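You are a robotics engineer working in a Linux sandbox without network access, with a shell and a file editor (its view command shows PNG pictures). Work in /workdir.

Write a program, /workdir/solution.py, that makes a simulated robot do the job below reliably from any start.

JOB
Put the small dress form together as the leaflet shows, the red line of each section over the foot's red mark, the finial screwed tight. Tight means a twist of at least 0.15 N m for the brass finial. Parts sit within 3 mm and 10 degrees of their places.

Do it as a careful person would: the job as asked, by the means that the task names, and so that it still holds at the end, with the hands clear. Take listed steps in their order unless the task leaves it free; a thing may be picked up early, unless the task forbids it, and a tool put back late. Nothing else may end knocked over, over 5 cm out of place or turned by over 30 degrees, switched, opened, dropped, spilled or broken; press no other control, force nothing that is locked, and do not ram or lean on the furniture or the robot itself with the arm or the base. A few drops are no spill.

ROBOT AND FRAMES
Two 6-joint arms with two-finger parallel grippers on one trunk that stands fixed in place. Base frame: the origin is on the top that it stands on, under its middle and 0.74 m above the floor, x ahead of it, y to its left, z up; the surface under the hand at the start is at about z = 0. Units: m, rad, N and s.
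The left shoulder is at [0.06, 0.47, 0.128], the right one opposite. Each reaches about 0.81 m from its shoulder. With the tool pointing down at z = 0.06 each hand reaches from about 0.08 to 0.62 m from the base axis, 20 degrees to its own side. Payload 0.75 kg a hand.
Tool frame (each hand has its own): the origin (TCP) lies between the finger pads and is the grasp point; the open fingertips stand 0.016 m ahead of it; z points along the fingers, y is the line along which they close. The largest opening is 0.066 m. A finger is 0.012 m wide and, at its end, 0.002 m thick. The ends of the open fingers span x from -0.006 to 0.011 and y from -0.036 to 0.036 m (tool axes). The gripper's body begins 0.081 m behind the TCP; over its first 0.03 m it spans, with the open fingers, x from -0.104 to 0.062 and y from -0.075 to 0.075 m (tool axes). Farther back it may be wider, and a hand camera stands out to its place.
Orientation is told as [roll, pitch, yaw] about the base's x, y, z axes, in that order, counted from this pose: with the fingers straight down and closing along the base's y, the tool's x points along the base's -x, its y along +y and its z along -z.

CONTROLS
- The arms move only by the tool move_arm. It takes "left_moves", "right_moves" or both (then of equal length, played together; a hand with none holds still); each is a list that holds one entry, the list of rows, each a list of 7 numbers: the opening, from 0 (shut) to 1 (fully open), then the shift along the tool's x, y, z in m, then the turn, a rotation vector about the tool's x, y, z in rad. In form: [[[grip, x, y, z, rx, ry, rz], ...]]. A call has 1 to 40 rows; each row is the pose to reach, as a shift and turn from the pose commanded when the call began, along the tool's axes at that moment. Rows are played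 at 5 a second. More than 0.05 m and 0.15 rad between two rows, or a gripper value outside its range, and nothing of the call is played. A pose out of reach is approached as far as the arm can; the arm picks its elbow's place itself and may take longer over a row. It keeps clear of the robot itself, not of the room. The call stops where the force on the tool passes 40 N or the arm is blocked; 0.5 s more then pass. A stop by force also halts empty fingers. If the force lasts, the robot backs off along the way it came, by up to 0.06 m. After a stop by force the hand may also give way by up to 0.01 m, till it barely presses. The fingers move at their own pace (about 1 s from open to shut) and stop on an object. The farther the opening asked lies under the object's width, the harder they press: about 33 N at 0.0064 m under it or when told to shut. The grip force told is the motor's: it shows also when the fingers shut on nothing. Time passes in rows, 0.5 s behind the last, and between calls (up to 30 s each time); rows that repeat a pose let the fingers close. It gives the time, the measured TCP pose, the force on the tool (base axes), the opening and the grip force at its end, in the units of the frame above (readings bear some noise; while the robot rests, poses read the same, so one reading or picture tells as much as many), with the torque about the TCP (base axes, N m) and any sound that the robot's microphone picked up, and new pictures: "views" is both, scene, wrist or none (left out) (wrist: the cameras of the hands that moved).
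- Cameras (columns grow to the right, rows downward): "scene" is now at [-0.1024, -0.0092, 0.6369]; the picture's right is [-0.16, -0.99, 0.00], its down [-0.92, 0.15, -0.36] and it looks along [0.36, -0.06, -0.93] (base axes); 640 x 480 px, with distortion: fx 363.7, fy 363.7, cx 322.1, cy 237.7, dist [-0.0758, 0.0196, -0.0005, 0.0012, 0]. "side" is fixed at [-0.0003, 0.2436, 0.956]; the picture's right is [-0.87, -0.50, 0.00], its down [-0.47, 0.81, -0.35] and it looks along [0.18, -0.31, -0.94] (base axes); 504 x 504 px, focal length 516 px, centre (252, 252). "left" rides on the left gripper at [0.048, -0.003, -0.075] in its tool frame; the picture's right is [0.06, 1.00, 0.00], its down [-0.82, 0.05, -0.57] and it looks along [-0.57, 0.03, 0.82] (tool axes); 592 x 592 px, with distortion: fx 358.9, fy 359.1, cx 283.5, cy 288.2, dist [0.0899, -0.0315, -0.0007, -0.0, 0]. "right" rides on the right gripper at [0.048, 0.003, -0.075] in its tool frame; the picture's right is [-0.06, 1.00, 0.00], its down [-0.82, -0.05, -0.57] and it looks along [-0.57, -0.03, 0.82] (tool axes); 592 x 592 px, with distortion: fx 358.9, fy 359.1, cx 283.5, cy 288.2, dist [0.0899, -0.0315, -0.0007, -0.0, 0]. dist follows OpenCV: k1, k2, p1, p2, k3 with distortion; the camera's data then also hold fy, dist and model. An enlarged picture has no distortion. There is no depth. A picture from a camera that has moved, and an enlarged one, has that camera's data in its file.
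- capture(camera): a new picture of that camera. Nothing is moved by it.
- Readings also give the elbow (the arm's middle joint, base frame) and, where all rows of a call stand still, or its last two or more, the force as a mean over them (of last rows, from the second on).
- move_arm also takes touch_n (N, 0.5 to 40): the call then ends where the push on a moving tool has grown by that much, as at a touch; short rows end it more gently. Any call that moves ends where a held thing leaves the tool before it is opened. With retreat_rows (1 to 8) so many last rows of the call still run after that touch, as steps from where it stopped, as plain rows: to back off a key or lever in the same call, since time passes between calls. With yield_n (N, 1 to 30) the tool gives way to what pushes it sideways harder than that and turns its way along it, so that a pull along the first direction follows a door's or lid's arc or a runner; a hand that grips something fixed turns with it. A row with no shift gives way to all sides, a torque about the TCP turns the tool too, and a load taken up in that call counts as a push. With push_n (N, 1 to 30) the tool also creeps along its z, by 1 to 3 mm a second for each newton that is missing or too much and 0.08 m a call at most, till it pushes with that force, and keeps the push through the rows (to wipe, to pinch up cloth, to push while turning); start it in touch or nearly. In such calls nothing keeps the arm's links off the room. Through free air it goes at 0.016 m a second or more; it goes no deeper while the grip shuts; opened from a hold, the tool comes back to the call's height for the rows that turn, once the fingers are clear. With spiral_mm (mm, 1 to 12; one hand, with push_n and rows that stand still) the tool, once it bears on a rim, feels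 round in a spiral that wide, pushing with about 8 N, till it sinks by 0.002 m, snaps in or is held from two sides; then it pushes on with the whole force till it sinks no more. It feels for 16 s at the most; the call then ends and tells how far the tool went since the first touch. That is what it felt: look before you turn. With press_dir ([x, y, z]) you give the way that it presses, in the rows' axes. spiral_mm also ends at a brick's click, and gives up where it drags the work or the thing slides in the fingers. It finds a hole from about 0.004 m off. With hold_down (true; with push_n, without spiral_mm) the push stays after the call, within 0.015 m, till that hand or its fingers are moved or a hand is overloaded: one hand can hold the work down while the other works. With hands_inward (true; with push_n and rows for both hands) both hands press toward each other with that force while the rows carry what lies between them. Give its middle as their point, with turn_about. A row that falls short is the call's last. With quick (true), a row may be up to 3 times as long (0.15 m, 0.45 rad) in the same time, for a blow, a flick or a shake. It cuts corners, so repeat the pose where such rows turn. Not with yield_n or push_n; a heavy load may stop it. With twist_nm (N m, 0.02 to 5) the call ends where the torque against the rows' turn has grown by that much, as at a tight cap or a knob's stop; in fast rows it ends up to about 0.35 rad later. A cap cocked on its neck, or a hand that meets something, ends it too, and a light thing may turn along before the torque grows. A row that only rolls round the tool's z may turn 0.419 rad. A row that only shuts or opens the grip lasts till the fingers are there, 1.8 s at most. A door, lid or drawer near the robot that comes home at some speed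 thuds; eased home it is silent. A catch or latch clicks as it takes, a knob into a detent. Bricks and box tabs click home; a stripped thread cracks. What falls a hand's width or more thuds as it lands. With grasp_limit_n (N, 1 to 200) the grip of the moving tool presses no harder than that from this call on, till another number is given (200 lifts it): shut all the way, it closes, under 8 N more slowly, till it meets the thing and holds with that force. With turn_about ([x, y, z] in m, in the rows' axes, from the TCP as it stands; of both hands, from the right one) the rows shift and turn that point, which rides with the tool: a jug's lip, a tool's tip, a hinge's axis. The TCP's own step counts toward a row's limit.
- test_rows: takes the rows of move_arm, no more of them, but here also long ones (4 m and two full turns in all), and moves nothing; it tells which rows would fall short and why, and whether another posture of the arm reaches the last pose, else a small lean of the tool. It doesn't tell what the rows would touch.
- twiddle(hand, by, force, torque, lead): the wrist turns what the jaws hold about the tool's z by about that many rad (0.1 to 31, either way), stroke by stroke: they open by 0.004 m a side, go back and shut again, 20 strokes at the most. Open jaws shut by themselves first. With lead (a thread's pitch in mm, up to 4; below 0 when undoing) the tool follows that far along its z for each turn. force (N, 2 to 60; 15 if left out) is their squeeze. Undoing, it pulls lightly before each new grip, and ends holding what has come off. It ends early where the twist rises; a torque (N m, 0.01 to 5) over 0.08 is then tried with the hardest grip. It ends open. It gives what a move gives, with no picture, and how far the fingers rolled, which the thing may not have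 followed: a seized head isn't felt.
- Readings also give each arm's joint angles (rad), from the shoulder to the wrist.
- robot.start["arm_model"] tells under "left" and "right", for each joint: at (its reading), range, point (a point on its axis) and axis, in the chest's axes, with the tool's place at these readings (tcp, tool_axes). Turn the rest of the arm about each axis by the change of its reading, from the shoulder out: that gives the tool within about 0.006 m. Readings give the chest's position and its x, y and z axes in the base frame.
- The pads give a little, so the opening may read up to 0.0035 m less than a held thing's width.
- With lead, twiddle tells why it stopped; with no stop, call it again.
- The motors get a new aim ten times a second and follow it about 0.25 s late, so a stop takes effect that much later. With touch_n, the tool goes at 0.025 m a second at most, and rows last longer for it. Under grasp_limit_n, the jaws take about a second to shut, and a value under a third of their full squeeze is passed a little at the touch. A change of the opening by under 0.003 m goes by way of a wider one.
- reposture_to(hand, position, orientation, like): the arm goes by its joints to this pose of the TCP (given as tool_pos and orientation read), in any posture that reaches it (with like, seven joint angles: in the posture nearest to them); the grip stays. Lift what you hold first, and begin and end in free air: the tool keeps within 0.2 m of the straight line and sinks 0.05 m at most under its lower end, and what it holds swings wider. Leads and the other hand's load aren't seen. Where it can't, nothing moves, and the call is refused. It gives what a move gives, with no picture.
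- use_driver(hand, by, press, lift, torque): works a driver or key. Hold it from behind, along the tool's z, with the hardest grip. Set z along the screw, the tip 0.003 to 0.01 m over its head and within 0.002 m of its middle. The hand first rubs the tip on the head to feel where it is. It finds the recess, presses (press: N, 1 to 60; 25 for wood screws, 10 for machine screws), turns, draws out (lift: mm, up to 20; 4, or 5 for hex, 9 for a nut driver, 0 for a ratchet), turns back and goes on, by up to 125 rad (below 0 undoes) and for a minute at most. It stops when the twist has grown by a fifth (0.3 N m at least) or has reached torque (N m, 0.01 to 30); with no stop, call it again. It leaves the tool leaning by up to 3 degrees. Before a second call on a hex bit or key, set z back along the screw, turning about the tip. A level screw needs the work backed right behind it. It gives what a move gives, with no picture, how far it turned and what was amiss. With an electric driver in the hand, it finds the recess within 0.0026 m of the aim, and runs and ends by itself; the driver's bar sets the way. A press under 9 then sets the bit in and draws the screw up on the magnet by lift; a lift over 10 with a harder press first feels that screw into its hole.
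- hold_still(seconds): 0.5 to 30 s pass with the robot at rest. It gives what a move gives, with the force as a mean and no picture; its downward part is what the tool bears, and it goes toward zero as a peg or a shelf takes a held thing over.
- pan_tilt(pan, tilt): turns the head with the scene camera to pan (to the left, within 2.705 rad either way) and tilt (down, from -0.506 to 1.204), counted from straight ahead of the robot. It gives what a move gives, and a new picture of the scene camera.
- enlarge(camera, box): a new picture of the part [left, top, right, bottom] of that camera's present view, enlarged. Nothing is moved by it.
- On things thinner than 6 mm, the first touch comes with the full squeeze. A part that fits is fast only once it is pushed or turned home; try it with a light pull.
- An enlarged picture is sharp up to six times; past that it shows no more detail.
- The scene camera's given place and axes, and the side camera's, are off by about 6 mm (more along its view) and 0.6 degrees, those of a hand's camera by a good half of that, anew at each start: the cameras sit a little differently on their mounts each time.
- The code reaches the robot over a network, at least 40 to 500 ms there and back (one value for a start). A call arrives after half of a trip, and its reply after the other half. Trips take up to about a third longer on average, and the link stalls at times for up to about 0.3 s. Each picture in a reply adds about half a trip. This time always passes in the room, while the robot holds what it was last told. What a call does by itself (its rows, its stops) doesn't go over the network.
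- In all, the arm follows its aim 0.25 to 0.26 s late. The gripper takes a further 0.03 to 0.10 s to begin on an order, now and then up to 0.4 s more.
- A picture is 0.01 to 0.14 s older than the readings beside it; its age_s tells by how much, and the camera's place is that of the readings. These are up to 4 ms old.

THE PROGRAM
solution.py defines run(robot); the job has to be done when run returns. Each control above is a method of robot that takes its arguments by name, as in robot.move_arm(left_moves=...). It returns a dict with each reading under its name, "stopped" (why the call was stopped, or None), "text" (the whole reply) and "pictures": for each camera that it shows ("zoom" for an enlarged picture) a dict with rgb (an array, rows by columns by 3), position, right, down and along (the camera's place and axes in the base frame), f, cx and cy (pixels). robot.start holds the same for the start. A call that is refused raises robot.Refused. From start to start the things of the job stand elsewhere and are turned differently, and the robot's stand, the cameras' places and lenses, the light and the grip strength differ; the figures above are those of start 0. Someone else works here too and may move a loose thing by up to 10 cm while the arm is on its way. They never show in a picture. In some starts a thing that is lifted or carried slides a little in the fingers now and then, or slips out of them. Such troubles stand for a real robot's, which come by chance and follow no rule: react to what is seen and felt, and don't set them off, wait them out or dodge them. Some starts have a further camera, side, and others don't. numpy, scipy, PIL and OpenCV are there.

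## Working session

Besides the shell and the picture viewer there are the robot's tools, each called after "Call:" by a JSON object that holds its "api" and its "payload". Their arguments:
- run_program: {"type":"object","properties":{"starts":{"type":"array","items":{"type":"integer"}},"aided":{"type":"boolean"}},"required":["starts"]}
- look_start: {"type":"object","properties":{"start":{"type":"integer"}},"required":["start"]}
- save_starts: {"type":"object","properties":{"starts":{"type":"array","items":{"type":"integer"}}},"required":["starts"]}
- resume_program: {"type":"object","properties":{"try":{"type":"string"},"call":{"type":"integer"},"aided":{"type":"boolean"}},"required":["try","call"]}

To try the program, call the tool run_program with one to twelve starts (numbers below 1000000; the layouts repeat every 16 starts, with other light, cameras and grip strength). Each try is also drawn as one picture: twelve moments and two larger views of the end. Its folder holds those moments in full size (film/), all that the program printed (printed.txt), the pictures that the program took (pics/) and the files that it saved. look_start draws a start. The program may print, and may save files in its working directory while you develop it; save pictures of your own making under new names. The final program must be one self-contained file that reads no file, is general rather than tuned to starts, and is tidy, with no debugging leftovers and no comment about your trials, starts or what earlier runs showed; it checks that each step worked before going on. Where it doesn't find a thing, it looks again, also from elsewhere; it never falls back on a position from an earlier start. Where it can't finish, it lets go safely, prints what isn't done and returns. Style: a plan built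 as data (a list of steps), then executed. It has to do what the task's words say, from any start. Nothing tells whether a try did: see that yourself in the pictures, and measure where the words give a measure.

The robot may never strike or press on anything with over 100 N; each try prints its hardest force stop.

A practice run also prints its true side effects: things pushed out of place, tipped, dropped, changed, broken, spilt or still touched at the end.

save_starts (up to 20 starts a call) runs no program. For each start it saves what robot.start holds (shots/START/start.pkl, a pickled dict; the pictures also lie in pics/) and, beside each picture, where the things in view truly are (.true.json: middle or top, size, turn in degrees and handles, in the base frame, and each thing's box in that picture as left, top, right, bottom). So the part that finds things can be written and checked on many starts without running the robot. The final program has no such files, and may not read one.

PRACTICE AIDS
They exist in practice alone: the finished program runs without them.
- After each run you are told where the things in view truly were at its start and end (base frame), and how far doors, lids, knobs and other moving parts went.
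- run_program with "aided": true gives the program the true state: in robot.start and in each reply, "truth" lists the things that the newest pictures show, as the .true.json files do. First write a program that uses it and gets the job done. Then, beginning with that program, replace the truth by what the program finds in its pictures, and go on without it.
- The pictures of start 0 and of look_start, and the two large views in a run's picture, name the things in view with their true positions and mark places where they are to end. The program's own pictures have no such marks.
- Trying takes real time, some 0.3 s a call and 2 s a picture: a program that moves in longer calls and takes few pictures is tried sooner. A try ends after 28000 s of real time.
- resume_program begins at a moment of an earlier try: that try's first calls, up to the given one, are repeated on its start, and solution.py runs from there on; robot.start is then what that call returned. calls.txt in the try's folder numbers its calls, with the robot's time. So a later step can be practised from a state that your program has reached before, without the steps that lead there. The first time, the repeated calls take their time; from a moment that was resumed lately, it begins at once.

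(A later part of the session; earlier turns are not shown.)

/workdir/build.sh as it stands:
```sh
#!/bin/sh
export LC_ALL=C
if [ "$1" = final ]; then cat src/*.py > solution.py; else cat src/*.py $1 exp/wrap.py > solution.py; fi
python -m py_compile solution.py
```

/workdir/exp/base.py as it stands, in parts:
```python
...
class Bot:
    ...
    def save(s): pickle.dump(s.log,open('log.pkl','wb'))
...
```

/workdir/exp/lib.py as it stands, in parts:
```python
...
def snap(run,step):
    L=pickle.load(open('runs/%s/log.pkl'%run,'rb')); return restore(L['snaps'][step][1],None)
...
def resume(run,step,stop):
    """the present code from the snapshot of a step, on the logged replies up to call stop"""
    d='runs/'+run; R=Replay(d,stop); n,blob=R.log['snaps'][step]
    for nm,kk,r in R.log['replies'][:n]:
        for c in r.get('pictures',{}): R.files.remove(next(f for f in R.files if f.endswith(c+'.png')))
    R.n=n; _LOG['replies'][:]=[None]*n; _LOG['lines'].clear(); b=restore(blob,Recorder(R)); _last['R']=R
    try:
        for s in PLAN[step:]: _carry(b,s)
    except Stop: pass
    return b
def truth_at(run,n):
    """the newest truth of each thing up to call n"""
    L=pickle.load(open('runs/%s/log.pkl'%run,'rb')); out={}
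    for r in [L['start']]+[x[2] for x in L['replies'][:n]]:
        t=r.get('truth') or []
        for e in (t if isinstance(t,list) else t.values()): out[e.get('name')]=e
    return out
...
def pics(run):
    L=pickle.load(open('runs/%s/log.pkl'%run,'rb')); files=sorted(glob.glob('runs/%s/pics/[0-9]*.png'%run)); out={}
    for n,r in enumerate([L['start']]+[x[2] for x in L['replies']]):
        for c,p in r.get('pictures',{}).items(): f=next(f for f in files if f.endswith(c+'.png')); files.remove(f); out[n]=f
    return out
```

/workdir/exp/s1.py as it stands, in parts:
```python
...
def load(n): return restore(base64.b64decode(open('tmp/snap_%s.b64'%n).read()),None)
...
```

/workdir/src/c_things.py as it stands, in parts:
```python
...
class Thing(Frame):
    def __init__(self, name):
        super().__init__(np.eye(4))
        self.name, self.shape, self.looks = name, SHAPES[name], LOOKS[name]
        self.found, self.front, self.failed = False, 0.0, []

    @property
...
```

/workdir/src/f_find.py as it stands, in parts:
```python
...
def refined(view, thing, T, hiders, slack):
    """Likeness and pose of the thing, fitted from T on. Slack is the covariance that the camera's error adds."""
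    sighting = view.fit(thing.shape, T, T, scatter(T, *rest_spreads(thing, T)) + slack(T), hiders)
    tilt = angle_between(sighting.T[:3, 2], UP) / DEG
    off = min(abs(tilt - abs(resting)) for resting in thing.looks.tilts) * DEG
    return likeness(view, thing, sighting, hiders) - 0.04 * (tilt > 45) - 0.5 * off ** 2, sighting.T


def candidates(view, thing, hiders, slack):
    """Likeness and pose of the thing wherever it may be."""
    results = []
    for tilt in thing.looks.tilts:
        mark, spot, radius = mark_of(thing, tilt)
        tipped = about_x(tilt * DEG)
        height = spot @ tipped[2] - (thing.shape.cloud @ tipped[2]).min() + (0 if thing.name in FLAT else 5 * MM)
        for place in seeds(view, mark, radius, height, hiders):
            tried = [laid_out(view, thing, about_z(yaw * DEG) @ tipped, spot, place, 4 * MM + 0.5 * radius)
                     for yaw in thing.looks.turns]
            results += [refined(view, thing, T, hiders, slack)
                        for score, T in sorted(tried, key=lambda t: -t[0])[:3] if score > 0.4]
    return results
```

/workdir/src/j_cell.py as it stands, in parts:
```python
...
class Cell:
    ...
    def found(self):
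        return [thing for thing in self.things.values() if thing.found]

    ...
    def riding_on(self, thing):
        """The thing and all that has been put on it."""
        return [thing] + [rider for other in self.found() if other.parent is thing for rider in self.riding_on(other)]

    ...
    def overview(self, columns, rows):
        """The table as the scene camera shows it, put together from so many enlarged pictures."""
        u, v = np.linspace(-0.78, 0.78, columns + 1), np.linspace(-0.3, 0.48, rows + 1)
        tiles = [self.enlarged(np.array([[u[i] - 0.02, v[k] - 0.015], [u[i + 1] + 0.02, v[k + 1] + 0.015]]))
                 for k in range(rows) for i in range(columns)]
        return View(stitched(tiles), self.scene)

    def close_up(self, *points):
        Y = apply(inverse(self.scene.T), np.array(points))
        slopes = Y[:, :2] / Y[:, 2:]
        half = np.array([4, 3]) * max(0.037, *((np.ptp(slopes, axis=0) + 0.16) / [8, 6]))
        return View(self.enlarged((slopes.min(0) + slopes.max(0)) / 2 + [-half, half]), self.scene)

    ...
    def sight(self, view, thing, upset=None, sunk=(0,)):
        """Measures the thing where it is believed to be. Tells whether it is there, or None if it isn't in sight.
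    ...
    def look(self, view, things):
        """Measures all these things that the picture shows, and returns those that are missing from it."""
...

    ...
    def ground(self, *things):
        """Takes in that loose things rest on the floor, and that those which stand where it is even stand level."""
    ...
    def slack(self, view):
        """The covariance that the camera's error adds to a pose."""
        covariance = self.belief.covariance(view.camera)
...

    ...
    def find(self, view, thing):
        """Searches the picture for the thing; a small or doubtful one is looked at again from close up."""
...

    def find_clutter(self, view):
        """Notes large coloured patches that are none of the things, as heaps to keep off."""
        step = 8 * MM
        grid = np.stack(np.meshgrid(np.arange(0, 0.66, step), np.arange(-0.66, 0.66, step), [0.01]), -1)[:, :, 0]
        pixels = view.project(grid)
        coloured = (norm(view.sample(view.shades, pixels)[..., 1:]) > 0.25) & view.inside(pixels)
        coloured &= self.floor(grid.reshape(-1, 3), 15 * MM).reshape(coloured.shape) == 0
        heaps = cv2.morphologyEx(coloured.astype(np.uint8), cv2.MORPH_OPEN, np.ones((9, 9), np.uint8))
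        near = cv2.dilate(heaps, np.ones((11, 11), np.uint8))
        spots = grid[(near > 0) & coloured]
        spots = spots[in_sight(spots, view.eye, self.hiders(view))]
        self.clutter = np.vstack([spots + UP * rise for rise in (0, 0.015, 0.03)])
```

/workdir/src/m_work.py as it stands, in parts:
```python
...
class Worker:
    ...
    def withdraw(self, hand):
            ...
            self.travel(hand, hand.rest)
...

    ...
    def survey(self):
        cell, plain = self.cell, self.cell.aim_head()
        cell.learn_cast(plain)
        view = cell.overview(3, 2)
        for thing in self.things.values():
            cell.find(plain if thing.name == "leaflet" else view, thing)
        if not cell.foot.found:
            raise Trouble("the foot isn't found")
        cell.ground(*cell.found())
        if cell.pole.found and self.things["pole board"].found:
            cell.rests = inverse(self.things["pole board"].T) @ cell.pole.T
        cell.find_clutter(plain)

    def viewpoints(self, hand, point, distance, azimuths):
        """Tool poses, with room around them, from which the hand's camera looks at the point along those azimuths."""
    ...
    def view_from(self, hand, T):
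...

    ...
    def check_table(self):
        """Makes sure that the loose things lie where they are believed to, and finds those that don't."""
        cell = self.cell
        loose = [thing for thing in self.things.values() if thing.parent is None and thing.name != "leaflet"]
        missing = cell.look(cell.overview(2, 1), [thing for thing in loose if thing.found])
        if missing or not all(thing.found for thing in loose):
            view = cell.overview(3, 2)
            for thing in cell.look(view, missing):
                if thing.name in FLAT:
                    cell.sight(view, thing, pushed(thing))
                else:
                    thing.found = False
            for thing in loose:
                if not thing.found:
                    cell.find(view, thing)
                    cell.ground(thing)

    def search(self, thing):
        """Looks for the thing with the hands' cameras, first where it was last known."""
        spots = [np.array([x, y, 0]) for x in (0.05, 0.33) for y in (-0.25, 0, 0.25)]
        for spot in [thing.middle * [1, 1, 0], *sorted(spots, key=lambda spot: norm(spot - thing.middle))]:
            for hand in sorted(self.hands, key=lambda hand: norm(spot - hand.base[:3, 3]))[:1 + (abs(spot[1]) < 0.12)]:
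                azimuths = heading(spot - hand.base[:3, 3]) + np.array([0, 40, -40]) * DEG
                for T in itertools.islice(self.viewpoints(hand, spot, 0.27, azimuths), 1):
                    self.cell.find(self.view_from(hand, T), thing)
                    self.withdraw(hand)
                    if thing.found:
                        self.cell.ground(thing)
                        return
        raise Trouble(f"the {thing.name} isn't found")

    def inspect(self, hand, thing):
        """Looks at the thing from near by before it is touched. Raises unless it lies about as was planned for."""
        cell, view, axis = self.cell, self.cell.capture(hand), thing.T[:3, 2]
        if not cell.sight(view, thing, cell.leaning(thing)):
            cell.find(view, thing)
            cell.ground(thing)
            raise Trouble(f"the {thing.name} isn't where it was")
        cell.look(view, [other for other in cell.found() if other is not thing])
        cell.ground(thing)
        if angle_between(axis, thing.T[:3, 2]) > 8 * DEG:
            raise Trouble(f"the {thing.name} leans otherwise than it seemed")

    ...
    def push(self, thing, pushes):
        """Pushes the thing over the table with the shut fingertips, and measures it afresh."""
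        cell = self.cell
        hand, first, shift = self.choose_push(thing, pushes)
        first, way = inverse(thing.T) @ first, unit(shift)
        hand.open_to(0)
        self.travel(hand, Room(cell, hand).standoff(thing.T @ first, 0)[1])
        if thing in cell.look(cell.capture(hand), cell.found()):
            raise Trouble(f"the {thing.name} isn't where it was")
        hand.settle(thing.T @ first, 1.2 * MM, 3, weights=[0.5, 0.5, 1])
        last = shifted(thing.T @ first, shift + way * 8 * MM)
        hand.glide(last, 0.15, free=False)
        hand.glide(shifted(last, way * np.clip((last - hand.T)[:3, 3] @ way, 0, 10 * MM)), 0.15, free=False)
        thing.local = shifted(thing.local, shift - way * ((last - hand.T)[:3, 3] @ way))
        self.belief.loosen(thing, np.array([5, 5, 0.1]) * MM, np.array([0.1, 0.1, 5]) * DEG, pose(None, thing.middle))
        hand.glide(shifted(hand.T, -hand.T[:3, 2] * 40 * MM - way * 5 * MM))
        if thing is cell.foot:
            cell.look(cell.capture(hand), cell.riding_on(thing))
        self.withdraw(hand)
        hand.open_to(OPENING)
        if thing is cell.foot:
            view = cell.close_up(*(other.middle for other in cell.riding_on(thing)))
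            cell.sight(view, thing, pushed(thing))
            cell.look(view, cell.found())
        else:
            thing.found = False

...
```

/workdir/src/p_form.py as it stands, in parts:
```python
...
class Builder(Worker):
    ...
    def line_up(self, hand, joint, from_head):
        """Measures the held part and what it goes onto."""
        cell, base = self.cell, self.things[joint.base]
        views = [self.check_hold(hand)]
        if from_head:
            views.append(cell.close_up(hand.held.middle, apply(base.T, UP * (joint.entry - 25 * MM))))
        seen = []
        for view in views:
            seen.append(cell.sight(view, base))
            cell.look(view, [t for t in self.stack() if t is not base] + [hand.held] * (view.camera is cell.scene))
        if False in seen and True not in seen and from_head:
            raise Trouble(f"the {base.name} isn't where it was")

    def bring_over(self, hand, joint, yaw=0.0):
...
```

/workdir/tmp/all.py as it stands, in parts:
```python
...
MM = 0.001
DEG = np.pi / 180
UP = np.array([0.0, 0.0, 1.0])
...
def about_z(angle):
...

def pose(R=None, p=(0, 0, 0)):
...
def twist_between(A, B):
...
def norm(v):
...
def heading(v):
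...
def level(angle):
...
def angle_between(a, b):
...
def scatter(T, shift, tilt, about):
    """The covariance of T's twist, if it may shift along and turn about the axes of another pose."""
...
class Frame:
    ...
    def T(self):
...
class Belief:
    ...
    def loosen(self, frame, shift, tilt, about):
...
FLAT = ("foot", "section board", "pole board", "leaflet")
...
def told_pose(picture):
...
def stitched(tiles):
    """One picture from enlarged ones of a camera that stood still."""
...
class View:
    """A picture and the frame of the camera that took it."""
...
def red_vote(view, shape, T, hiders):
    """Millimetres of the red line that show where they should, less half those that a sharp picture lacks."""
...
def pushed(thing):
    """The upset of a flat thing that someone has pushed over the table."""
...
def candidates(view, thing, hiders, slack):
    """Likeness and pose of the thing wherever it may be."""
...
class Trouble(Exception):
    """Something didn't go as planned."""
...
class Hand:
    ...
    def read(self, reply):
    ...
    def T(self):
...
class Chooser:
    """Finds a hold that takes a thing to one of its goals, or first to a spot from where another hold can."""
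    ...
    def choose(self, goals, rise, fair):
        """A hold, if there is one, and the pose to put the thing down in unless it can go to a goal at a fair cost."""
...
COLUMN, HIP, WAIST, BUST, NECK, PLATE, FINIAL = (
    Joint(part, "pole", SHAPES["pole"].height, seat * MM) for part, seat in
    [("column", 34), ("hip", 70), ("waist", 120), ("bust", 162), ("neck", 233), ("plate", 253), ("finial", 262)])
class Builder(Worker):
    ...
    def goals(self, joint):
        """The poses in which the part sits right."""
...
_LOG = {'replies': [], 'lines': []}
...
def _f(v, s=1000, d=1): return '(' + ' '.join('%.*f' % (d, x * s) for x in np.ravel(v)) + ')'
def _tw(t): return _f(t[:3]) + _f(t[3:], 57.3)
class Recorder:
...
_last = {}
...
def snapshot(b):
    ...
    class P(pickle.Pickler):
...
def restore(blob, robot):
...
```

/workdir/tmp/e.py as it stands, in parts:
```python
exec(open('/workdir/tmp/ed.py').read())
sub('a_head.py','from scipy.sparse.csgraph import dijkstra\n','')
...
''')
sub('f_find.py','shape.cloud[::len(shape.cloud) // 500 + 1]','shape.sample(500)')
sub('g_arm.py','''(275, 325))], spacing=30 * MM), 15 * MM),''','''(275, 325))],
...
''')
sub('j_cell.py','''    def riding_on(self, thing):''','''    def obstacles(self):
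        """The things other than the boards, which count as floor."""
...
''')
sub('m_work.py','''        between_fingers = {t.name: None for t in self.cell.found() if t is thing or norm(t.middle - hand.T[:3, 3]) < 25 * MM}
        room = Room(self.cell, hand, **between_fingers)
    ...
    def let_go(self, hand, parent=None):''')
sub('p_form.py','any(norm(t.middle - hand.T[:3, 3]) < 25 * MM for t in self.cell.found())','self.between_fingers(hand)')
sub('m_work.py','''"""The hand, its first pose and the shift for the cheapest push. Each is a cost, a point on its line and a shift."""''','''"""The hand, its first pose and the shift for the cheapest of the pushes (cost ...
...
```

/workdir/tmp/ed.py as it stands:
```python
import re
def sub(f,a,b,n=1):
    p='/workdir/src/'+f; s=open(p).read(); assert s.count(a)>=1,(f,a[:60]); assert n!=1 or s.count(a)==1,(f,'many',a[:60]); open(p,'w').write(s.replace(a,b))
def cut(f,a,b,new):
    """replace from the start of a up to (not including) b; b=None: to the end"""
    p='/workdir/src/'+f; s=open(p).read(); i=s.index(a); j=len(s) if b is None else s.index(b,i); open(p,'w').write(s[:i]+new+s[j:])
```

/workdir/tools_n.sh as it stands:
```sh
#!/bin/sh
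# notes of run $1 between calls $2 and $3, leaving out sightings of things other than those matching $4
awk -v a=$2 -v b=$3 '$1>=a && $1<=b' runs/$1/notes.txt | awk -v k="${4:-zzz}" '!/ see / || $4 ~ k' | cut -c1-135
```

```bash
cd /workdir; export LC_ALL=C OMP_NUM_THREADS=1; python - <<'E'
exec(open('/workdir/tmp/ed.py').read())
sub('p_form.py','''        if False in seen and True not in seen and from_head:
            raise Trouble(f"the {base.name} isn't where it was")
''','''        if from_head and True not in seen:
            if False in seen or cell.sight(cell.close_up(self.foot.middle), self.foot) is False:
                raise Trouble(f"the {base.name} isn't where it was")
''')
sub('j_cell.py','''    def find_clutter(self, view):''','''    def find_stand(self, view):
        """Searches the picture for the foot, in the turn that suits it and all that is on it best."""
        foot, stack, before = self.foot, self.riding_on(self.foot), self.foot.local

        def agreement(T):
            foot.local, scores = T, []
            for thing in stack:
                hiders = self.hiders(view, thing)
                fit = view.fit(thing.shape, thing.T, thing.T, scatter(thing.T, 2 * MM, 2 * DEG, thing.T), hiders, (3, 1.3))
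                red = red_vote(view, thing.shape, fit.T, hiders) if len(thing.shape.red) else 0.0
                scores.append((fit.share + 0.15 * np.tanh(red / 10), min(fit.count, 80) + 1))
            return np.average(*np.transpose(scores)[:1], weights=np.transpose(scores)[1]), T

        places = [T for _, T in sorted(candidates(view, foot, (), self.slack(view)), key=lambda option: -option[0])
                  if norm((T - before)[:2, 3]) < 0.15]
        turned = [agreement(pose(about_z(k * 10 * DEG), T[:3, 3])) for T in places[:1] for k in range(36)]
        score, foot.local = max([(0.5, before), *turned], key=lambda option: option[0])
        if foot.local is before:
            raise Trouble("the foot isn't found")
        self.belief.loosen(foot, np.array([4, 4, 0.1]) * MM, np.array([0.1, 0.1, 5]) * DEG, foot.T)
        self.look(view, stack)

    def find_clutter(self, view):''')
sub('m_work.py','''                if thing.name in FLAT:
                    cell.sight(view, thing, pushed(thing))
''','''                if thing is cell.foot:
                    cell.find_stand(view)
                elif thing.name in FLAT:
                    cell.sight(view, thing, pushed(thing))
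''')
E
./build.sh; cat > tmp/t5.py <<'E'
exec(open('exp/lib.py').read())
import copy,sys
rng=np.random.default_rng(1)
oo=Cell.overview
def ov(self,c,r):
    view=oo(self,c,r)
    if not _last.get('busy'):
        _last['busy']=1; B=_last['builder']; n=len(_LOG['replies'])
        tr=truth_at(RUN,n)['iron foot']
        b=restore(snapshot(B),None); v=copy.copy(view); v.camera=b.cell.scene; v.maps={}
        f=b.cell.foot; T0=f.T; a=rng.uniform(0,6.3)
        if RUN!='034_start102': f.local=pose(about_z(rng.uniform(-1.2,1.2)),T0[:3,3]+level(a)*rng.uniform(.01,.1))@pose(T0[:3,:3])
        t=time.time()
        ag=[]
        try:
            b.cell.find_stand(v); print(RUN,n,(c,r),len(b.stack()),'vs belief',_tw(twist_between(T0,f.T)),_f(f.T[:3,3]),'%.0f'%(heading(f.T[:3,0])/DEG),tr['centre'],tr['yaw'],'%.0fs'%(time.time()-t),flush=True)
        except Trouble as e: print(RUN,n,len(b.stack()),e,flush=True)
        _last['builder']=B; _last['busy']=0
        if c==3 or RUN!='034_start102': raise Stop
    return view
Cell.overview=ov
for RUN,steps in [('034_start102',(7,))]+[(r,(4,5,6,7,8,9,11)) for r in sys.argv[1:]]:
    for s in steps:
        try: resume(RUN,s,10**4)
        except Exception as e: traceback.print_exc()
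E
python tmp/t5.py 034_start110 034_start115 & python tmp/t5.py 034_start113 034_start117; wait
```

```text
034_start102 160 (2, 1) 4 vs belief (19.0 68.4 -0.0)(0.2 0.1 -43.9) (194.3 116.1 0.0) 123 [0.194, 0.118, 0.02] 124.0 4s
034_start102 160 (2, 1) 4 vs belief (19.0 68.4 -0.0)(0.2 0.1 -43.9) (194.3 116.1 0.0) 123 [0.194, 0.118, 0.02] 124.0 4s
034_start102 166 (3, 2) 4 vs belief (19.2 68.4 -0.0)(0.2 0.1 -43.7) (194.3 116.1 0.1) 123 [0.194, 0.118, 0.02] 124.0 4s
034_start102 166 (3, 2) 4 vs belief (19.2 68.4 -0.0)(0.2 0.1 -43.7) (194.3 116.1 0.1) 123 [0.194, 0.118, 0.02] 124.0 5s
034_start110 42 (2, 1) 1 vs belief (-0.0 -0.1 -0.0)(0.1 0.0 -0.1) (238.1 -22.3 -0.1) -2 [0.238, -0.02, 0.02] -3.0 2s
034_start113 42 (2, 1) 1 vs belief (0.0 -0.4 0.0)(0.0 -0.1 0.1) (188.0 -78.6 -0.1) -91 [0.19, -0.076, 0.02] -91.0 2s
034_start110 73 (2, 1) 2 vs belief (0.1 -0.0 0.1)(0.0 0.0 -0.3) (237.8 -21.5 -0.0) -3 [0.238, -0.02, 0.02] -3.0 3s
034_start113 79 (2, 1) 2 vs belief (0.0 -0.1 0.0)(-0.0 -0.0 -0.2) (186.7 -78.6 -0.0) -91 [0.19, -0.076, 0.02] -91.0 3s
034_start110 100 (2, 1) 3 vs belief (-0.1 -0.1 -0.1)(0.0 -0.1 -0.4) (237.8 -21.3 -0.0) -3 [0.238, -0.02, 0.02] -3.0 4s
034_start113 103 (2, 1) 3 vs belief (0.2 -0.4 -0.0)(-0.0 -0.0 -0.2) (186.4 -78.8 -0.0) -91 [0.19, -0.076, 0.02] -91.0 4s
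034_start110 149 (2, 1) 4 vs belief (0.2 -0.2 -0.0)(0.1 -0.1 -0.4) (237.8 -21.6 -0.0) -3 [0.238, -0.02, 0.02] -3.0 4s
034_start113 133 (2, 1) 4 vs belief (0.1 -0.3 -0.0)(-0.0 -0.1 -0.1) (186.1 -79.2 0.0) -91 [0.19, -0.076, 0.02] -91.0 4s
034_start110 177 (2, 1) 5 vs belief (-0.1 -0.1 -0.1)(0.1 -0.1 -0.3) (237.8 -21.5 -0.0) -3 [0.238, -0.02, 0.02] -3.0 4s
034_start113 163 (2, 1) 5 vs belief (0.1 -0.2 -0.1)(-0.0 -0.1 -0.2) (185.8 -79.5 -0.0) -91 [0.19, -0.076, 0.02] -91.0 3s
034_start113 228 (2, 1) 6 vs belief (-0.5 -0.2 -0.1)(-0.0 0.0 -0.2) (185.7 -79.6 -0.0) -91 [0.19, -0.076, 0.02] -91.0 4s
034_start110 205 (2, 1) 6 vs belief (0.0 0.1 0.0)(0.1 -0.1 -0.2) (237.9 -21.6 -0.0) -3 [0.238, -0.02, 0.02] -3.0 4s
034_start113 277 (2, 1) 8 vs belief (-0.1 -0.2 -0.1)(0.0 -0.0 0.0) (185.6 -79.7 -0.0) -91 [0.19, -0.076, 0.02] -91.0 6s
034_start110 258 (2, 1) 8 vs belief (-0.4 0.1 -0.0)(0.1 -0.1 0.1) (237.8 -21.7 -0.0) -3 [0.238, -0.02, 0.02] -3.0 6s
034_start117 42 (2, 1) 1 vs belief (-0.0 -0.0 0.0)(-0.0 -0.0 -0.2) (141.3 -36.5 -0.1) 103 [0.139, -0.035, 0.02] 104.0 2s
034_start115 42 (2, 1) 1 vs belief (-0.1 -0.2 -0.0)(0.1 -0.1 0.1) (147.8 17.2 -0.0) 107 [0.154, 0.011, 0.02] 107.0 2s
034_start117 67 (2, 1) 2 vs belief (-0.0 -0.1 -0.0)(0.0 0.1 -0.2) (141.3 -36.8 -0.0) 104 [0.139, -0.035, 0.02] 104.0 3s
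034_start115 69 (2, 1) 2 vs belief (0.0 -0.0 -0.1)(0.1 0.1 0.3) (148.0 17.2 0.0) 108 [0.154, 0.011, 0.02] 107.0 3s
034_start117 106 (2, 1) 3 vs belief (-0.1 -0.2 -0.1)(-0.0 0.1 -0.2) (140.9 -36.2 -0.0) 104 [0.139, -0.035, 0.02] 104.0 4s
034_start115 97 (2, 1) 3 vs belief (0.5 -0.2 -0.2)(0.0 0.0 0.1) (148.5 17.2 -0.0) 107 [0.154, 0.011, 0.02] 107.0 3s
034_start115 146 (2, 1) 4 vs belief (0.1 0.1 -0.3)(0.1 -0.0 -0.2) (147.5 17.5 0.0) 107 [0.154, 0.011, 0.02] 107.0 3s
034_start117 155 (2, 1) 4 vs belief (0.4 0.0 -0.2)(-0.0 -0.0 -0.2) (140.8 -35.9 -0.0) 104 [0.139, -0.035, 0.02] 104.0 4s
034_start115 173 (2, 1) 5 vs belief (0.4 0.5 -0.4)(0.1 -0.1 -0.1) (148.2 18.2 0.0) 107 [0.154, 0.011, 0.02] 107.0 3s
034_start117 201 (2, 1) 5 vs belief (0.3 0.1 -0.2)(0.0 0.0 -0.1) (140.7 -35.7 -0.0) 104 [0.139, -0.035, 0.02] 104.0 5s
034_start115 205 (2, 1) 6 vs belief (0.3 -0.1 -0.3)(0.1 -0.1 1.2) (147.9 17.7 0.0) 109 [0.154, 0.011, 0.02] 107.0 4s
034_start117 272 (2, 1) 6 vs belief (-0.0 0.1 -0.1)(0.0 0.0 -0.1) (140.6 -35.9 -0.0) 103 [0.139, -0.035, 0.02] 104.0 3s
034_start115 257 (2, 1) 8 vs belief (0.1 0.0 -0.4)(0.1 -0.1 0.1) (147.9 17.6 0.0) 107 [0.154, 0.011, 0.02] 107.0 4s
034_start117 339 (2, 1) 8 vs belief (-0.2 0.1 -0.1)(0.0 0.0 0.0) (140.5 -35.7 0.0) 103 [0.139, -0.035, 0.02] 104.0 5s
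```

```bash
cd /workdir; export LC_ALL=C OMP_NUM_THREADS=1; python - <<'E'
exec(open('/workdir/tmp/ed.py').read())
cut('j_cell.py','    def find_stand(self, view):','    def find_clutter(','''    def agreement(self, view, things):
        """How well the edges and red lines of these things show where they are believed to be."""
        scores, weights = [], []
        for thing in things:
            T, hiders = thing.T, self.hiders(view, thing)
            fit = view.fit(thing.shape, T, T, scatter(T, 2 * MM, 2 * DEG, T), hiders, (3, 1.3))
            red = red_vote(view, thing.shape, fit.T, hiders) if len(thing.shape.red) else 0.0
            scores.append(fit.share + 0.15 * np.tanh(red / 10))
            weights.append(min(fit.count, 80) + 1)
        return np.average(scores, weights=weights)

    def find_stand(self, view):
        """Searches the picture for the foot, in the turn that suits all that is on it best. Tells if it is found."""
        foot, stack, before = self.foot, self.riding_on(self.foot), self.foot.local
        near = [option for option in candidates(view, foot, (), self.slack(view))
                if norm((option[1] - before)[:2, 3]) < 0.15]
        place, turned = max(near, key=lambda option: option[0], default=(0, before))[1][:3, 3], [(0.5, before)]
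        for angle in np.arange(36) * 10 * DEG:
            foot.local = pose(about_z(angle), place)
            turned.append((self.agreement(view, stack), foot.local))
        foot.local = max(turned, key=lambda option: option[0])[1]
        self.belief.loosen(foot, np.array([4, 4, 0.1]) * MM, np.array([0.1, 0.1, 5]) * DEG, foot.T)
        return foot not in self.look(view, stack)

''')
cut('m_work.py','            view = cell.overview(3, 2)\n            for thing in cell.look(view, missing):','    def search(','''            view, stand_found = cell.overview(3, 2), True
            for thing in cell.look(view, missing):
                if thing is cell.foot:
                    stand_found = cell.find_stand(view)
                elif thing.name in FLAT:
                    cell.sight(view, thing, pushed(thing))
                else:
                    thing.found = False
            for thing in loose:
                if not thing.found:
                    cell.find(view, thing)
                    cell.ground(thing)
            if not stand_found:
                raise Trouble("the foot isn't found")

''')
E
./build.sh; python tmp/t5.py 034_start114; ./tools_n.sh 034_start102 232 470 'waist' | grep -v "move\|cast\|grip" | cut -c1-120
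```

```text
034_start102 160 (2, 1) 4 vs belief (19.0 68.4 -0.0)(0.2 0.1 -43.9) (194.3 116.1 0.0) 123 [0.194, 0.118, 0.02] 124.0 4s
034_start102 166 (3, 2) 4 vs belief (19.2 68.4 -0.0)(0.2 0.1 -43.7) (194.3 116.1 0.1) 123 [0.194, 0.118, 0.02] 124.0 6s
034_start114 41 (2, 1) 1 vs belief (-0.1 -0.1 -0.2)(0.0 0.0 0.3) (234.3 30.5 -0.1) -28 [0.238, 0.032, 0.02] -28.0 3s
034_start114 81 (2, 1) 2 vs belief (0.0 0.0 -0.2)(-0.0 0.0 -0.2) (235.8 30.9 -0.1) -28 [0.238, 0.032, 0.02] -28.0 3s
034_start114 111 (2, 1) 3 vs belief (0.1 -0.0 -0.2)(-0.1 -0.0 -0.1) (236.0 31.0 -0.1) -28 [0.238, 0.032, 0.02] -28.0 3s
034_start114 140 (2, 1) 4 vs belief (0.1 -0.1 -0.2)(-0.1 -0.0 0.1) (236.1 31.2 -0.0) -28 [0.238, 0.032, 0.02] -28.0 4s
034_start114 187 (2, 1) 5 vs belief (-0.3 0.0 -0.1)(-0.0 -0.0 0.3) (236.3 31.4 -0.0) -28 [0.238, 0.032, 0.02] -28.0 5s
034_start114 214 (2, 1) 6 vs belief (-0.4 0.0 -0.2)(-0.0 0.0 0.2) (236.3 31.4 -0.0) -28 [0.238, 0.032, 0.02] -28.0 5s
034_start114 260 (2, 1) 8 vs belief (-1.4 -0.3 -0.2)(-0.0 0.0 0.2) (236.6 31.7 -0.0) -28 [0.238, 0.032, 0.02] -28.0 7s
232 FETCH waist 1148s
232 BRING_WITHIN_REACH waist 1148s
232   awkward waist 0.05
232 STAND_UP waist 1149s
232 HELP_UP waist 1149s
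232 SPIN waist  1149s
232 PUSH waist  1149s
232 CHOOSE_PUSH waist  1149s
232   push right (323.1 -128.8 28.9) (-0.6 0.3 -0.7) (-28.0 15.6 0.0)
235    see hand waist True 0.96 n70 d0.7 (-0.2 -0.1 0.1)(-0.1 0.0 0.0)
242 CHECK_TABLE 1184s
250    cand waist 0.79
251   find waist True (254 -127 35) tilt 89
251    cand finial 0.98
252   find finial True (218 -108 27) tilt 1
254    front waist 23
254    see hand waist True 0.90 n141 d1.7 (0.9 -0.3 -1.6)(-0.3 0.7 0.2)
255 HELP_UP waist 1232s
255 MAKE_ROOM waist  1233s
255 PUSH waist  1248s
255 CHOOSE_PUSH waist  1248s
255   push left (283.6 -77.5 28.7) (-0.4 -0.6 -0.7) (-30.0 -52.0 0.0)
258    front waist 23
258    see hand waist True 0.93 n102 d1.0 (-0.3 0.6 0.6)(-0.7 -0.3 0.0)
264 CHECK_TABLE 1290s
272    cand waist 0.85
272   find waist True (221 -170 34) tilt 88
272    cand finial 0.93
273   find finial True (212 -113 23) tilt 1
275    front waist 23
275    see hand waist True 0.86 n141 d2.2 (1.0 -0.1 -1.8)(0.3 0.8 -0.1)
276 HELP_UP waist 1335s
276 SPIN waist  1337s
276 PUSH waist  1337s
276 CHOOSE_PUSH waist  1337s
276   push right (266.6 -170.8 28.3) (-0.6 0.3 -0.7) (-9.0 4.3 0.0)
279    front waist 32
279    see hand waist True 0.81 n193 d0.8 (-0.2 0.2 0.4)(-0.2 -0.1 0.1)
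285 CHECK_TABLE 1368s
293    cand waist 0.84
293   find waist True (210 -168 34) tilt 89
295    front waist 23
295    see hand waist True 0.86 n140 d2.1 (1.1 -0.2 -1.6)(0.7 0.6 0.3)
296 HELP_UP waist 1408s
296 TIP right waist   1409s
299    see hand waist True 0.93 n110 d0.7 (-0.0 -0.1 0.2)(-0.4 0.0 0.1)
306 CHECK_TABLE 1451s
314    cand waist 0.86
314   find waist True (200 -175 30) tilt 0
316    see hand waist True 0.84 n163 d0.8 (-0.6 0.3 0.4)(-0.0 -0.0 0.1)
317  choose waist right angle 0 (0.0 -0.8 24.0) (319 -40 0)
317 PICK  waist  1491s
317 APPROACH  waist 1491s
320    see hand waist True 0.85 n189 d0.6 (0.2 0.2 0.4)(-0.0 0.0 -0.0)
325    see hand waist True 0.83 n188 d1.9 (0.5 -0.4 0.5)(-0.1 -0.1 -0.1)
325 SET_DOWN right  1513s
327    see hand waist True 0.88 n186 d1.0 (-0.0 0.3 -4.0)(-2.7 0.6 -0.1)
329 LET_GO right 1530s
332    see hand waist True 0.85 n183 d1.9 (0.3 0.6 -0.9)(0.2 -0.2 0.1)
333 CHECK_TABLE 1541s
335    see scene waist True 0.77 n86 d0.6 (0.4 0.1 0.1)(0.0 -0.0 -0.0)
341  choose waist left angle 45 (1.4 -0.8 23.4) direct
341 PICK  waist  1557s
341 APPROACH  waist 1557s
345    see hand waist True 0.85 n198 d0.7 (-0.4 0.6 0.2)(-0.0 -0.0 0.1)
351    see hand waist True 0.98 n89 d1.9 (0.3 0.8 1.0)(-0.7 0.9 -0.8)
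351 SLIDE_ON left waist 1584s
351 BRING_OVER left waist  1584s
353 LINE_UP left waist 1599s
354    see hand waist True 0.97 n87 d1.0 (0.2 0.0 -0.4)(0.1 0.6 0.2)
356 LINE_UP left waist 1609s
357    see hand waist True 0.97 n86 d1.0 (0.0 0.0 -0.1)(0.0 0.1 0.1)
359 LINE_UP left waist 1618s
360    see hand waist True 0.97 n87 d1.0 (0.0 0.0 -0.0)(0.0 -0.0 0.1)
360   height waist (0.8 -0.4 132.0)(-0.0 -0.1 0.2)
362 LET_GO left pole 1631s
364 CHECK_SEAT left waist 1637s
365    see hand waist False 0.24 n150 d2.5 (-3.8 0.9 -3.9)(1.1 0.5 -0.0)
367    see scene waist False 0.05 n152 d2.5 (-1.7 3.7 -0.2)(-0.1 -0.1 -1.5)
367 TROUBLE the waist doesn't sit on its place
367 RECOVER 1659s
367 FIT waist 1659s
367 FIND_ON_BASE waist 1659s
368 CHECK_TABLE 1662s
376    cand waist 0.38
377   find waist False (177 48 152) tilt 0
377 SEARCH waist 1684s
379    cand waist 0.50
379    front waist 0
379    see hand waist True 0.68 n23 d19.2 first 0.55 (-0.0 1.8 0.6)(-7.7 -1.9 0.1)
379   find waist True (77 -360 27) tilt 91
382    see hand waist False 0.20 n20 d12.0 (0.0 -28.7 -5.1)(13.8 3.6 -0.6)
383 FETCH waist 1716s
383 BRING_WITHIN_REACH waist 1716s
383   awkward waist 0.05
383 STAND_UP waist 1716s
383 HELP_UP waist 1716s
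383 MAKE_ROOM waist  1716s
383 PUSH waist  1717s
383 CHOOSE_PUSH waist  1717s
383 TROUBLE the waist can't be pushed to a better place
383 RECOVER 1717s
383 FIT waist 1717s
383 CHECK_TABLE 1717s
385    see scene waist False 0.00 n0 d12.0 (-0.8 -33.5 -6.4)(4.7 0.6 0.1)
391    see scene waist False 0.00 n0 d12.0 (-1.4 -35.6 -7.0)(6.2 1.2 -0.1)
391    cand waist 0.38
392   find waist False (76 -364 26) tilt 91
392 SEARCH waist 1736s
394    cand waist 0.19
394   find waist False (76 -364 26) tilt 91
397    cand waist 0.14
397   find waist False (76 -364 26) tilt 91
400    cand waist 0.52
400    front waist 0
400    see hand waist True 0.60 n32 d19.3 first 0.54 (0.8 0.5 -1.3)(0.1 -0.1 0.2)
400   find waist True (191 -87 28) tilt 81
403    see hand waist False 0.04 n143 d4.8 (-3.1 -3.1 8.7)(2.4 -17.1 -3.7)
404 FETCH waist 1788s
404 BRING_WITHIN_REACH waist 1788s
404   awkward waist 0.05
404 STAND_UP waist 1788s
404 HELP_UP waist 1788s
404 MAKE_ROOM waist  1789s
404 PUSH waist  1802s
404 CHOOSE_PUSH waist  1802s
404   push right (225.1 -53.6 30.7) (-0.4 -0.2 -0.9) (-56.6 -56.6 0.0)
407    see hand waist False 0.14 n129 d4.8 (5.3 2.7 -10.9)(-1.7 15.0 2.5)
407 TROUBLE the waist isn't where it was
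407 RECOVER 1828s
407 LET_GO right 1828s
410 FIT waist 1837s
410 CHECK_TABLE 1837s
412    see scene waist False 0.14 n79 d4.8 (-4.5 -1.3 3.6)(-1.8 14.3 2.1)
418    see scene waist False 0.10 n138 d4.8 (4.7 -0.2 0.2)(3.3 -28.1 -5.3)
418    cand waist 0.39
419   find waist False (188 -88 34) tilt 81
419 SEARCH waist 1857s
421    cand waist 0.36
421   find waist False (188 -88 34) tilt 81
424    cand waist 0.45
424   find waist False (188 -88 34) tilt 81
427    cand waist 0.28
427   find waist False (188 -88 34) tilt 81
430    cand waist 0.37
430   find waist False (188 -88 34) tilt 81
433    cand waist 0.00
433   find waist False (188 -88 34) tilt 81
436    cand waist 0.19
436   find waist False (188 -88 34) tilt 81
439    cand waist 0.11
439   find waist False (188 -88 34) tilt 81
442    cand waist -0.02
442   find waist False (188 -88 34) tilt 81
445    cand waist 0.00
445   find waist False (188 -88 34) tilt 81
446 TROUBLE the waist isn't found
446 RECOVER 1986s
446 FIT waist 1986s
446 CHECK_TABLE 1986s
454    cand waist 0.36
455   find waist False (188 -88 34) tilt 81
455 SEARCH waist 2009s
457    cand waist 0.41
457   find waist False (188 -88 34) tilt 81
460    cand waist 0.51
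460    front waist 0
460    see hand waist True 0.58 n32 d18.6 first 0.56 (-0.7 -0.2 1.1)(0.0 0.2 0.2)
460   find waist True (189 -87 31) tilt 81
463    see hand waist False 0.06 n119 d4.7 (14.7 8.0 -25.7)(-0.9 15.7 3.6)
464 FETCH waist 2061s
464 BRING_WITHIN_REACH waist 2061s
464   awkward waist 0.05
464 STAND_UP waist 2061s
464 HELP_UP waist 2061s
464 MAKE_ROOM waist  2062s
464 PUSH waist  2081s
464 CHOOSE_PUSH waist  2081s
464   push left (226.3 -48.7 27.9) (-0.5 -0.5 -0.7) (-56.6 -56.6 0.0)
467    see hand waist False 0.15 n135 d4.8 (5.8 1.4 -5.5)(2.2 -11.1 -2.1)
467 TROUBLE the waist isn't where it was
467 RECOVER 2117s
467 LET_GO left 2117s
470 FIT waist 2130s
470 CHECK_TABLE 2130s
```

```bash
cd /workdir; export LC_ALL=C OMP_NUM_THREADS=1; cat > tmp/t1.py <<'E'
exec(open('exp/lib.py').read())
from PIL import Image
run='034_start102'; ims=[]
L=pickle.load(open('runs/%s/log.pkl'%run,'rb')); P=pics(run)
print(truth_at(run,420)['waist section'])
for n in (419,400,407):
    ims.append(np.array(Image.open(P[n]).convert('RGB').resize((592,592))))
Image.fromarray(np.hstack(ims)).save('tmp/a.png')
E
python tmp/t1.py
```

```text
{'name': 'waist section', 'centre': [0.202, -0.066, 0.031], 'size': [0.07, 0.048, 0.042], 'yaw': -5.0, 'tilt': 40, 'foot_top_z': [0.0, 0.063]}
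```

View /workdir/tmp/a.png

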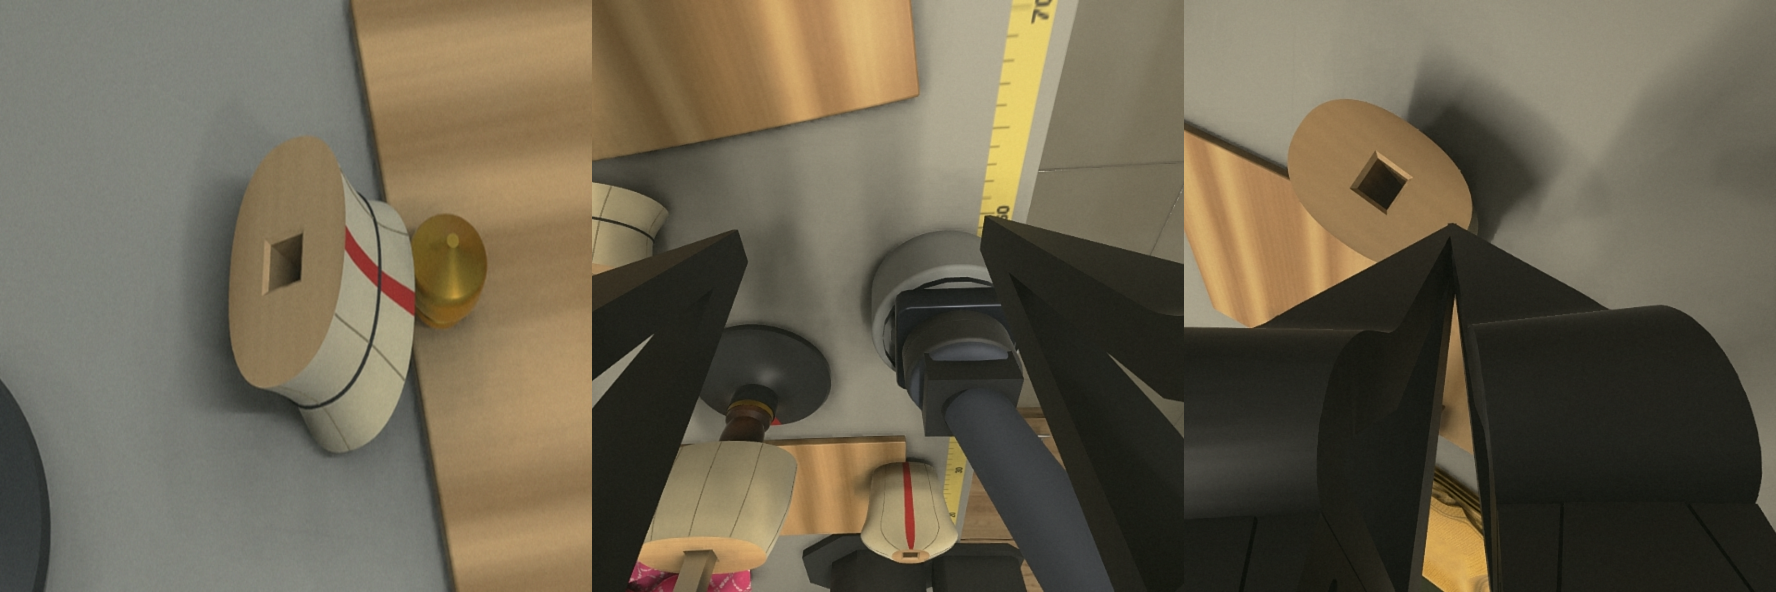

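```bash
cd /workdir; export LC_ALL=C OMP_NUM_THREADS=1; grep -n "tilts" src/*.py; python - <<'E'
exec(open('/workdir/tmp/ed.py').read())
sub('c_things.py','''        self.found, self.front, self.failed = False, 0.0, []
''','''        self.found, self.front, self.failed, self.tilts = False, 0.0, [], self.looks.tilts
''')
sub('f_find.py','for resting in thing.looks.tilts)','for resting in thing.tilts)')
sub('f_find.py','    for tilt in thing.looks.tilts:','    for tilt in thing.tilts:')
sub('m_work.py','''        """Looks for the thing with the hands' cameras, first where it was last known."""
''','''        """Looks for the thing propped up as well, and then with the hands' cameras, first where it was last known."""
        thing.tilts = thing.looks.tilts + (40, -40, 140, -140)
        self.cell.find(self.cell.overview(3, 2), thing)
''')
cut('m_work.py','        for spot in [thing.middle * [1, 1, 0], *sorted','    def inspect(','''        for spot in [thing.middle * [1, 1, 0], *sorted(spots, key=lambda spot: norm(spot - thing.middle))]:
            for hand in sorted(self.hands, key=lambda hand: norm(spot - hand.base[:3, 3]))[:1 + (abs(spot[1]) < 0.12)]:
                azimuths = heading(spot - hand.base[:3, 3]) + np.array([0, 40, -40]) * DEG
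                for T in itertools.islice(self.viewpoints(hand, spot, 0.27, azimuths), 0 if thing.found else 1):
                    self.cell.find(self.view_from(hand, T), thing)
                    self.withdraw(hand)
        if not thing.found:
            raise Trouble(f"the {thing.name} isn't found")
        self.cell.ground(thing)

''')
E
./build.sh; cat > tmp/t6.py <<'E'
exec(open('exp/lib.py').read())
run='034_start102'; L=pickle.load(open('runs/%s/log.pkl'%run,'rb')); P=pics(run)
b=snap(run,7); c=b.cell
def pic(n):
    p=dict(L['replies'][n-1][2]['pictures']['zoom']); p['rgb']=cv2.imread(P[n])[:,:,::-1].copy(); return p
c.head.local=told_pose(pic(413)); view=View(stitched([pic(n) for n in range(413,419)]),c.scene)
print(c.find_stand(view), _f(c.foot.T[:3,3]))
c.close_up=lambda *a: View(pic(419),c.scene)
f=b.things['finial']; c.find(view,f); print(f.found,_f(f.middle))
w=b.things['waist']; w.tilts=w.looks.tilts+(40,-40,140,-140); t=time.time(); c.find(view,w); print(w.found,_f(w.middle),angle_between(w.T[:3,2],UP)/DEG,w.front,time.time()-t); print('\n'.join(_LOG['lines'][-5:]))
c.ground(w); print(_f(w.middle),angle_between(w.T[:3,2],UP)/DEG)
ch=Chooser(c,w); h,s=ch.choose(b.goals(WAIST),WAIST.rise,3.5); print(_LOG['lines'][-1])
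E
python tmp/t6.py; ./tools_n.sh 034_start109 238 262 'plate' | head -70
```

```text
src/c_things.py:51:    """The colour that marks a thing and all that it shows, the tilts it can rest in and its turns to try (degrees)."""
src/c_things.py:54:    tilts: tuple
src/f_find.py:105:    off = min(abs(tilt - abs(resting)) for resting in thing.looks.tilts) * DEG
src/f_find.py:112:    for tilt in thing.looks.tilts:
src/j_cell.py:134:            _, tilts, about = upset
src/j_cell.py:135:            steps = itertools.product(*(range(-2, 3) if tilt > 8 * DEG else [0] for tilt in tilts))
src/j_cell.py:136:            starts = [shifted(about @ pose(turn(tilts * step)) @ inverse(about) @ T, -UP * depth)
src/k_holds.py:186:        tilts, leaning = self.thing.looks.tilts, angle_between(self.thing.T[:3, 2], UP) / DEG
src/k_holds.py:187:        staged = self.by_way_of(tilts[0], seconds)
src/k_holds.py:193:            staged = self.by_way_of(tilts[0], steep[::len(steep) // 6 + 1])
src/k_holds.py:194:        for tilt in tilts[1:]:
238    see hand plate True 0.72 n44 d0.8 (0.3 -0.5 0.2)(-0.0 0.0 -0.1)
239   move left 1 to (26 335 16) err (0.0 -0.4 0.5)(0.1 -0.1 0.1) F (-0 0 -1)
240   move left 1 to (114 336 16) err (-0.3 0.1 0.5)(-0.2 0.2 -0.2) F (-0 1 1)
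241   move left 1 to (115 335 16) err (0.6 -0.6 0.6)(-0.3 -0.0 -0.1) F (0 0 1)
242   move left 1 to (90 315 46) err (0.2 -0.1 1.2)(0.1 0.3 -0.1) F (0 -1 0)
243   move left 1 to (331 470 278) err (1.5 0.2 0.4)(-0.1 -0.1 -0.0) F (1 -0 2)
244   grip left 66.0 -> 66.0
244 CHECK_TABLE 1102s
252    cand plate 0.70
253    see scene plate True 0.76 n134 d7.2 first 0.75 (0.1 0.1 -0.2)(-0.0 -0.1 -0.0)
253   find plate True (109 366 7) tilt 1
253  choose NONE
253 MAKE_ROOM plate  1134s
253 PUSH plate  1138s
253 CHOOSE_PUSH plate  1138s
253 TROUBLE the plate can't be pushed to a better place
253 RECOVER 1144s
253 FIT plate 1144s
253 CHECK_TABLE 1144s
255    see scene plate True 0.69 n32 d0.6 (-0.0 -0.0 -0.0)(0.0 0.0 -0.0)
255 FETCH plate 1161s
255 BRING_WITHIN_REACH plate 1161s
255   awkward plate 0.13
255 STAND_UP plate 1162s
255  choose NONE
255 MAKE_ROOM plate  1181s
255 PUSH plate  1189s
255 CHOOSE_PUSH plate  1189s
255 TROUBLE the plate can't be pushed to a better place
255 RECOVER 1196s
255 FIT plate 1196s
255 CHECK_TABLE 1196s
257    see scene plate True 0.69 n32 d0.6 (-0.0 -0.0 -0.0)(0.0 0.0 0.0)
257 FETCH plate 1213s
257 BRING_WITHIN_REACH plate 1213s
257   awkward plate 0.13
257 STAND_UP plate 1214s
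257  choose NONE
257 MAKE_ROOM plate  1223s
257 PUSH plate  1232s
257 CHOOSE_PUSH plate  1232s
257 TROUBLE the plate can't be pushed to a better place
257 RECOVER 1240s
257 FIT plate 1240s
257 CHECK_TABLE 1240s
259    see scene plate True 0.69 n32 d0.5 (-0.0 -0.0 -0.0)(0.0 0.0 -0.0)
259 FETCH plate 1256s
259 BRING_WITHIN_REACH plate 1256s
259   awkward plate 0.13
259 STAND_UP plate 1256s
259  choose NONE
259 MAKE_ROOM plate  1270s
259 PUSH plate  1276s
259 CHOOSE_PUSH plate  1276s
259 TROUBLE the plate can't be pushed to a better place
259 RECOVER 1280s
259 FIT plate 1280s
259 CHECK_TABLE 1280s
261    see scene plate True 0.69 n32 d0.5 (-0.0 -0.0 -0.0)(0.0 0.0 -0.0)
261 FETCH plate 1295s
261 BRING_WITHIN_REACH plate 1295s
261   awkward plate 0.13
261 STAND_UP plate 1296s
261  choose NONE
261 MAKE_ROOM plate  1304s
261 PUSH plate  1309s
261 CHOOSE_PUSH plate  1309s
261 TROUBLE the plate can't be pushed to a better place
261 RECOVER 1313s
261 FIT plate 1313sTraceback (most recent call last):
  File "/workdir/tmp/t6.py", line 7, in <module>
    print(c.find_stand(view), _f(c.foot.T[:3,3]))
          ~~~~~~~~~~~~^^^^^^
  File "/workdir/tmp/all.py", line 1485, in find_stand
    near = [option for option in candidates(view, foot, (), self.slack(view))
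                                 ~~~~~~~~~~^^^^^^^^^^^^^^^^^^^^^^^^^^^^^^^^^^
  File "/workdir/tmp/all.py", line 784, in candidates
    for tilt in thing.tilts:
                ^^^^^^^^^^^
AttributeError: 'Thing' object has no attribute 'tilts'
```

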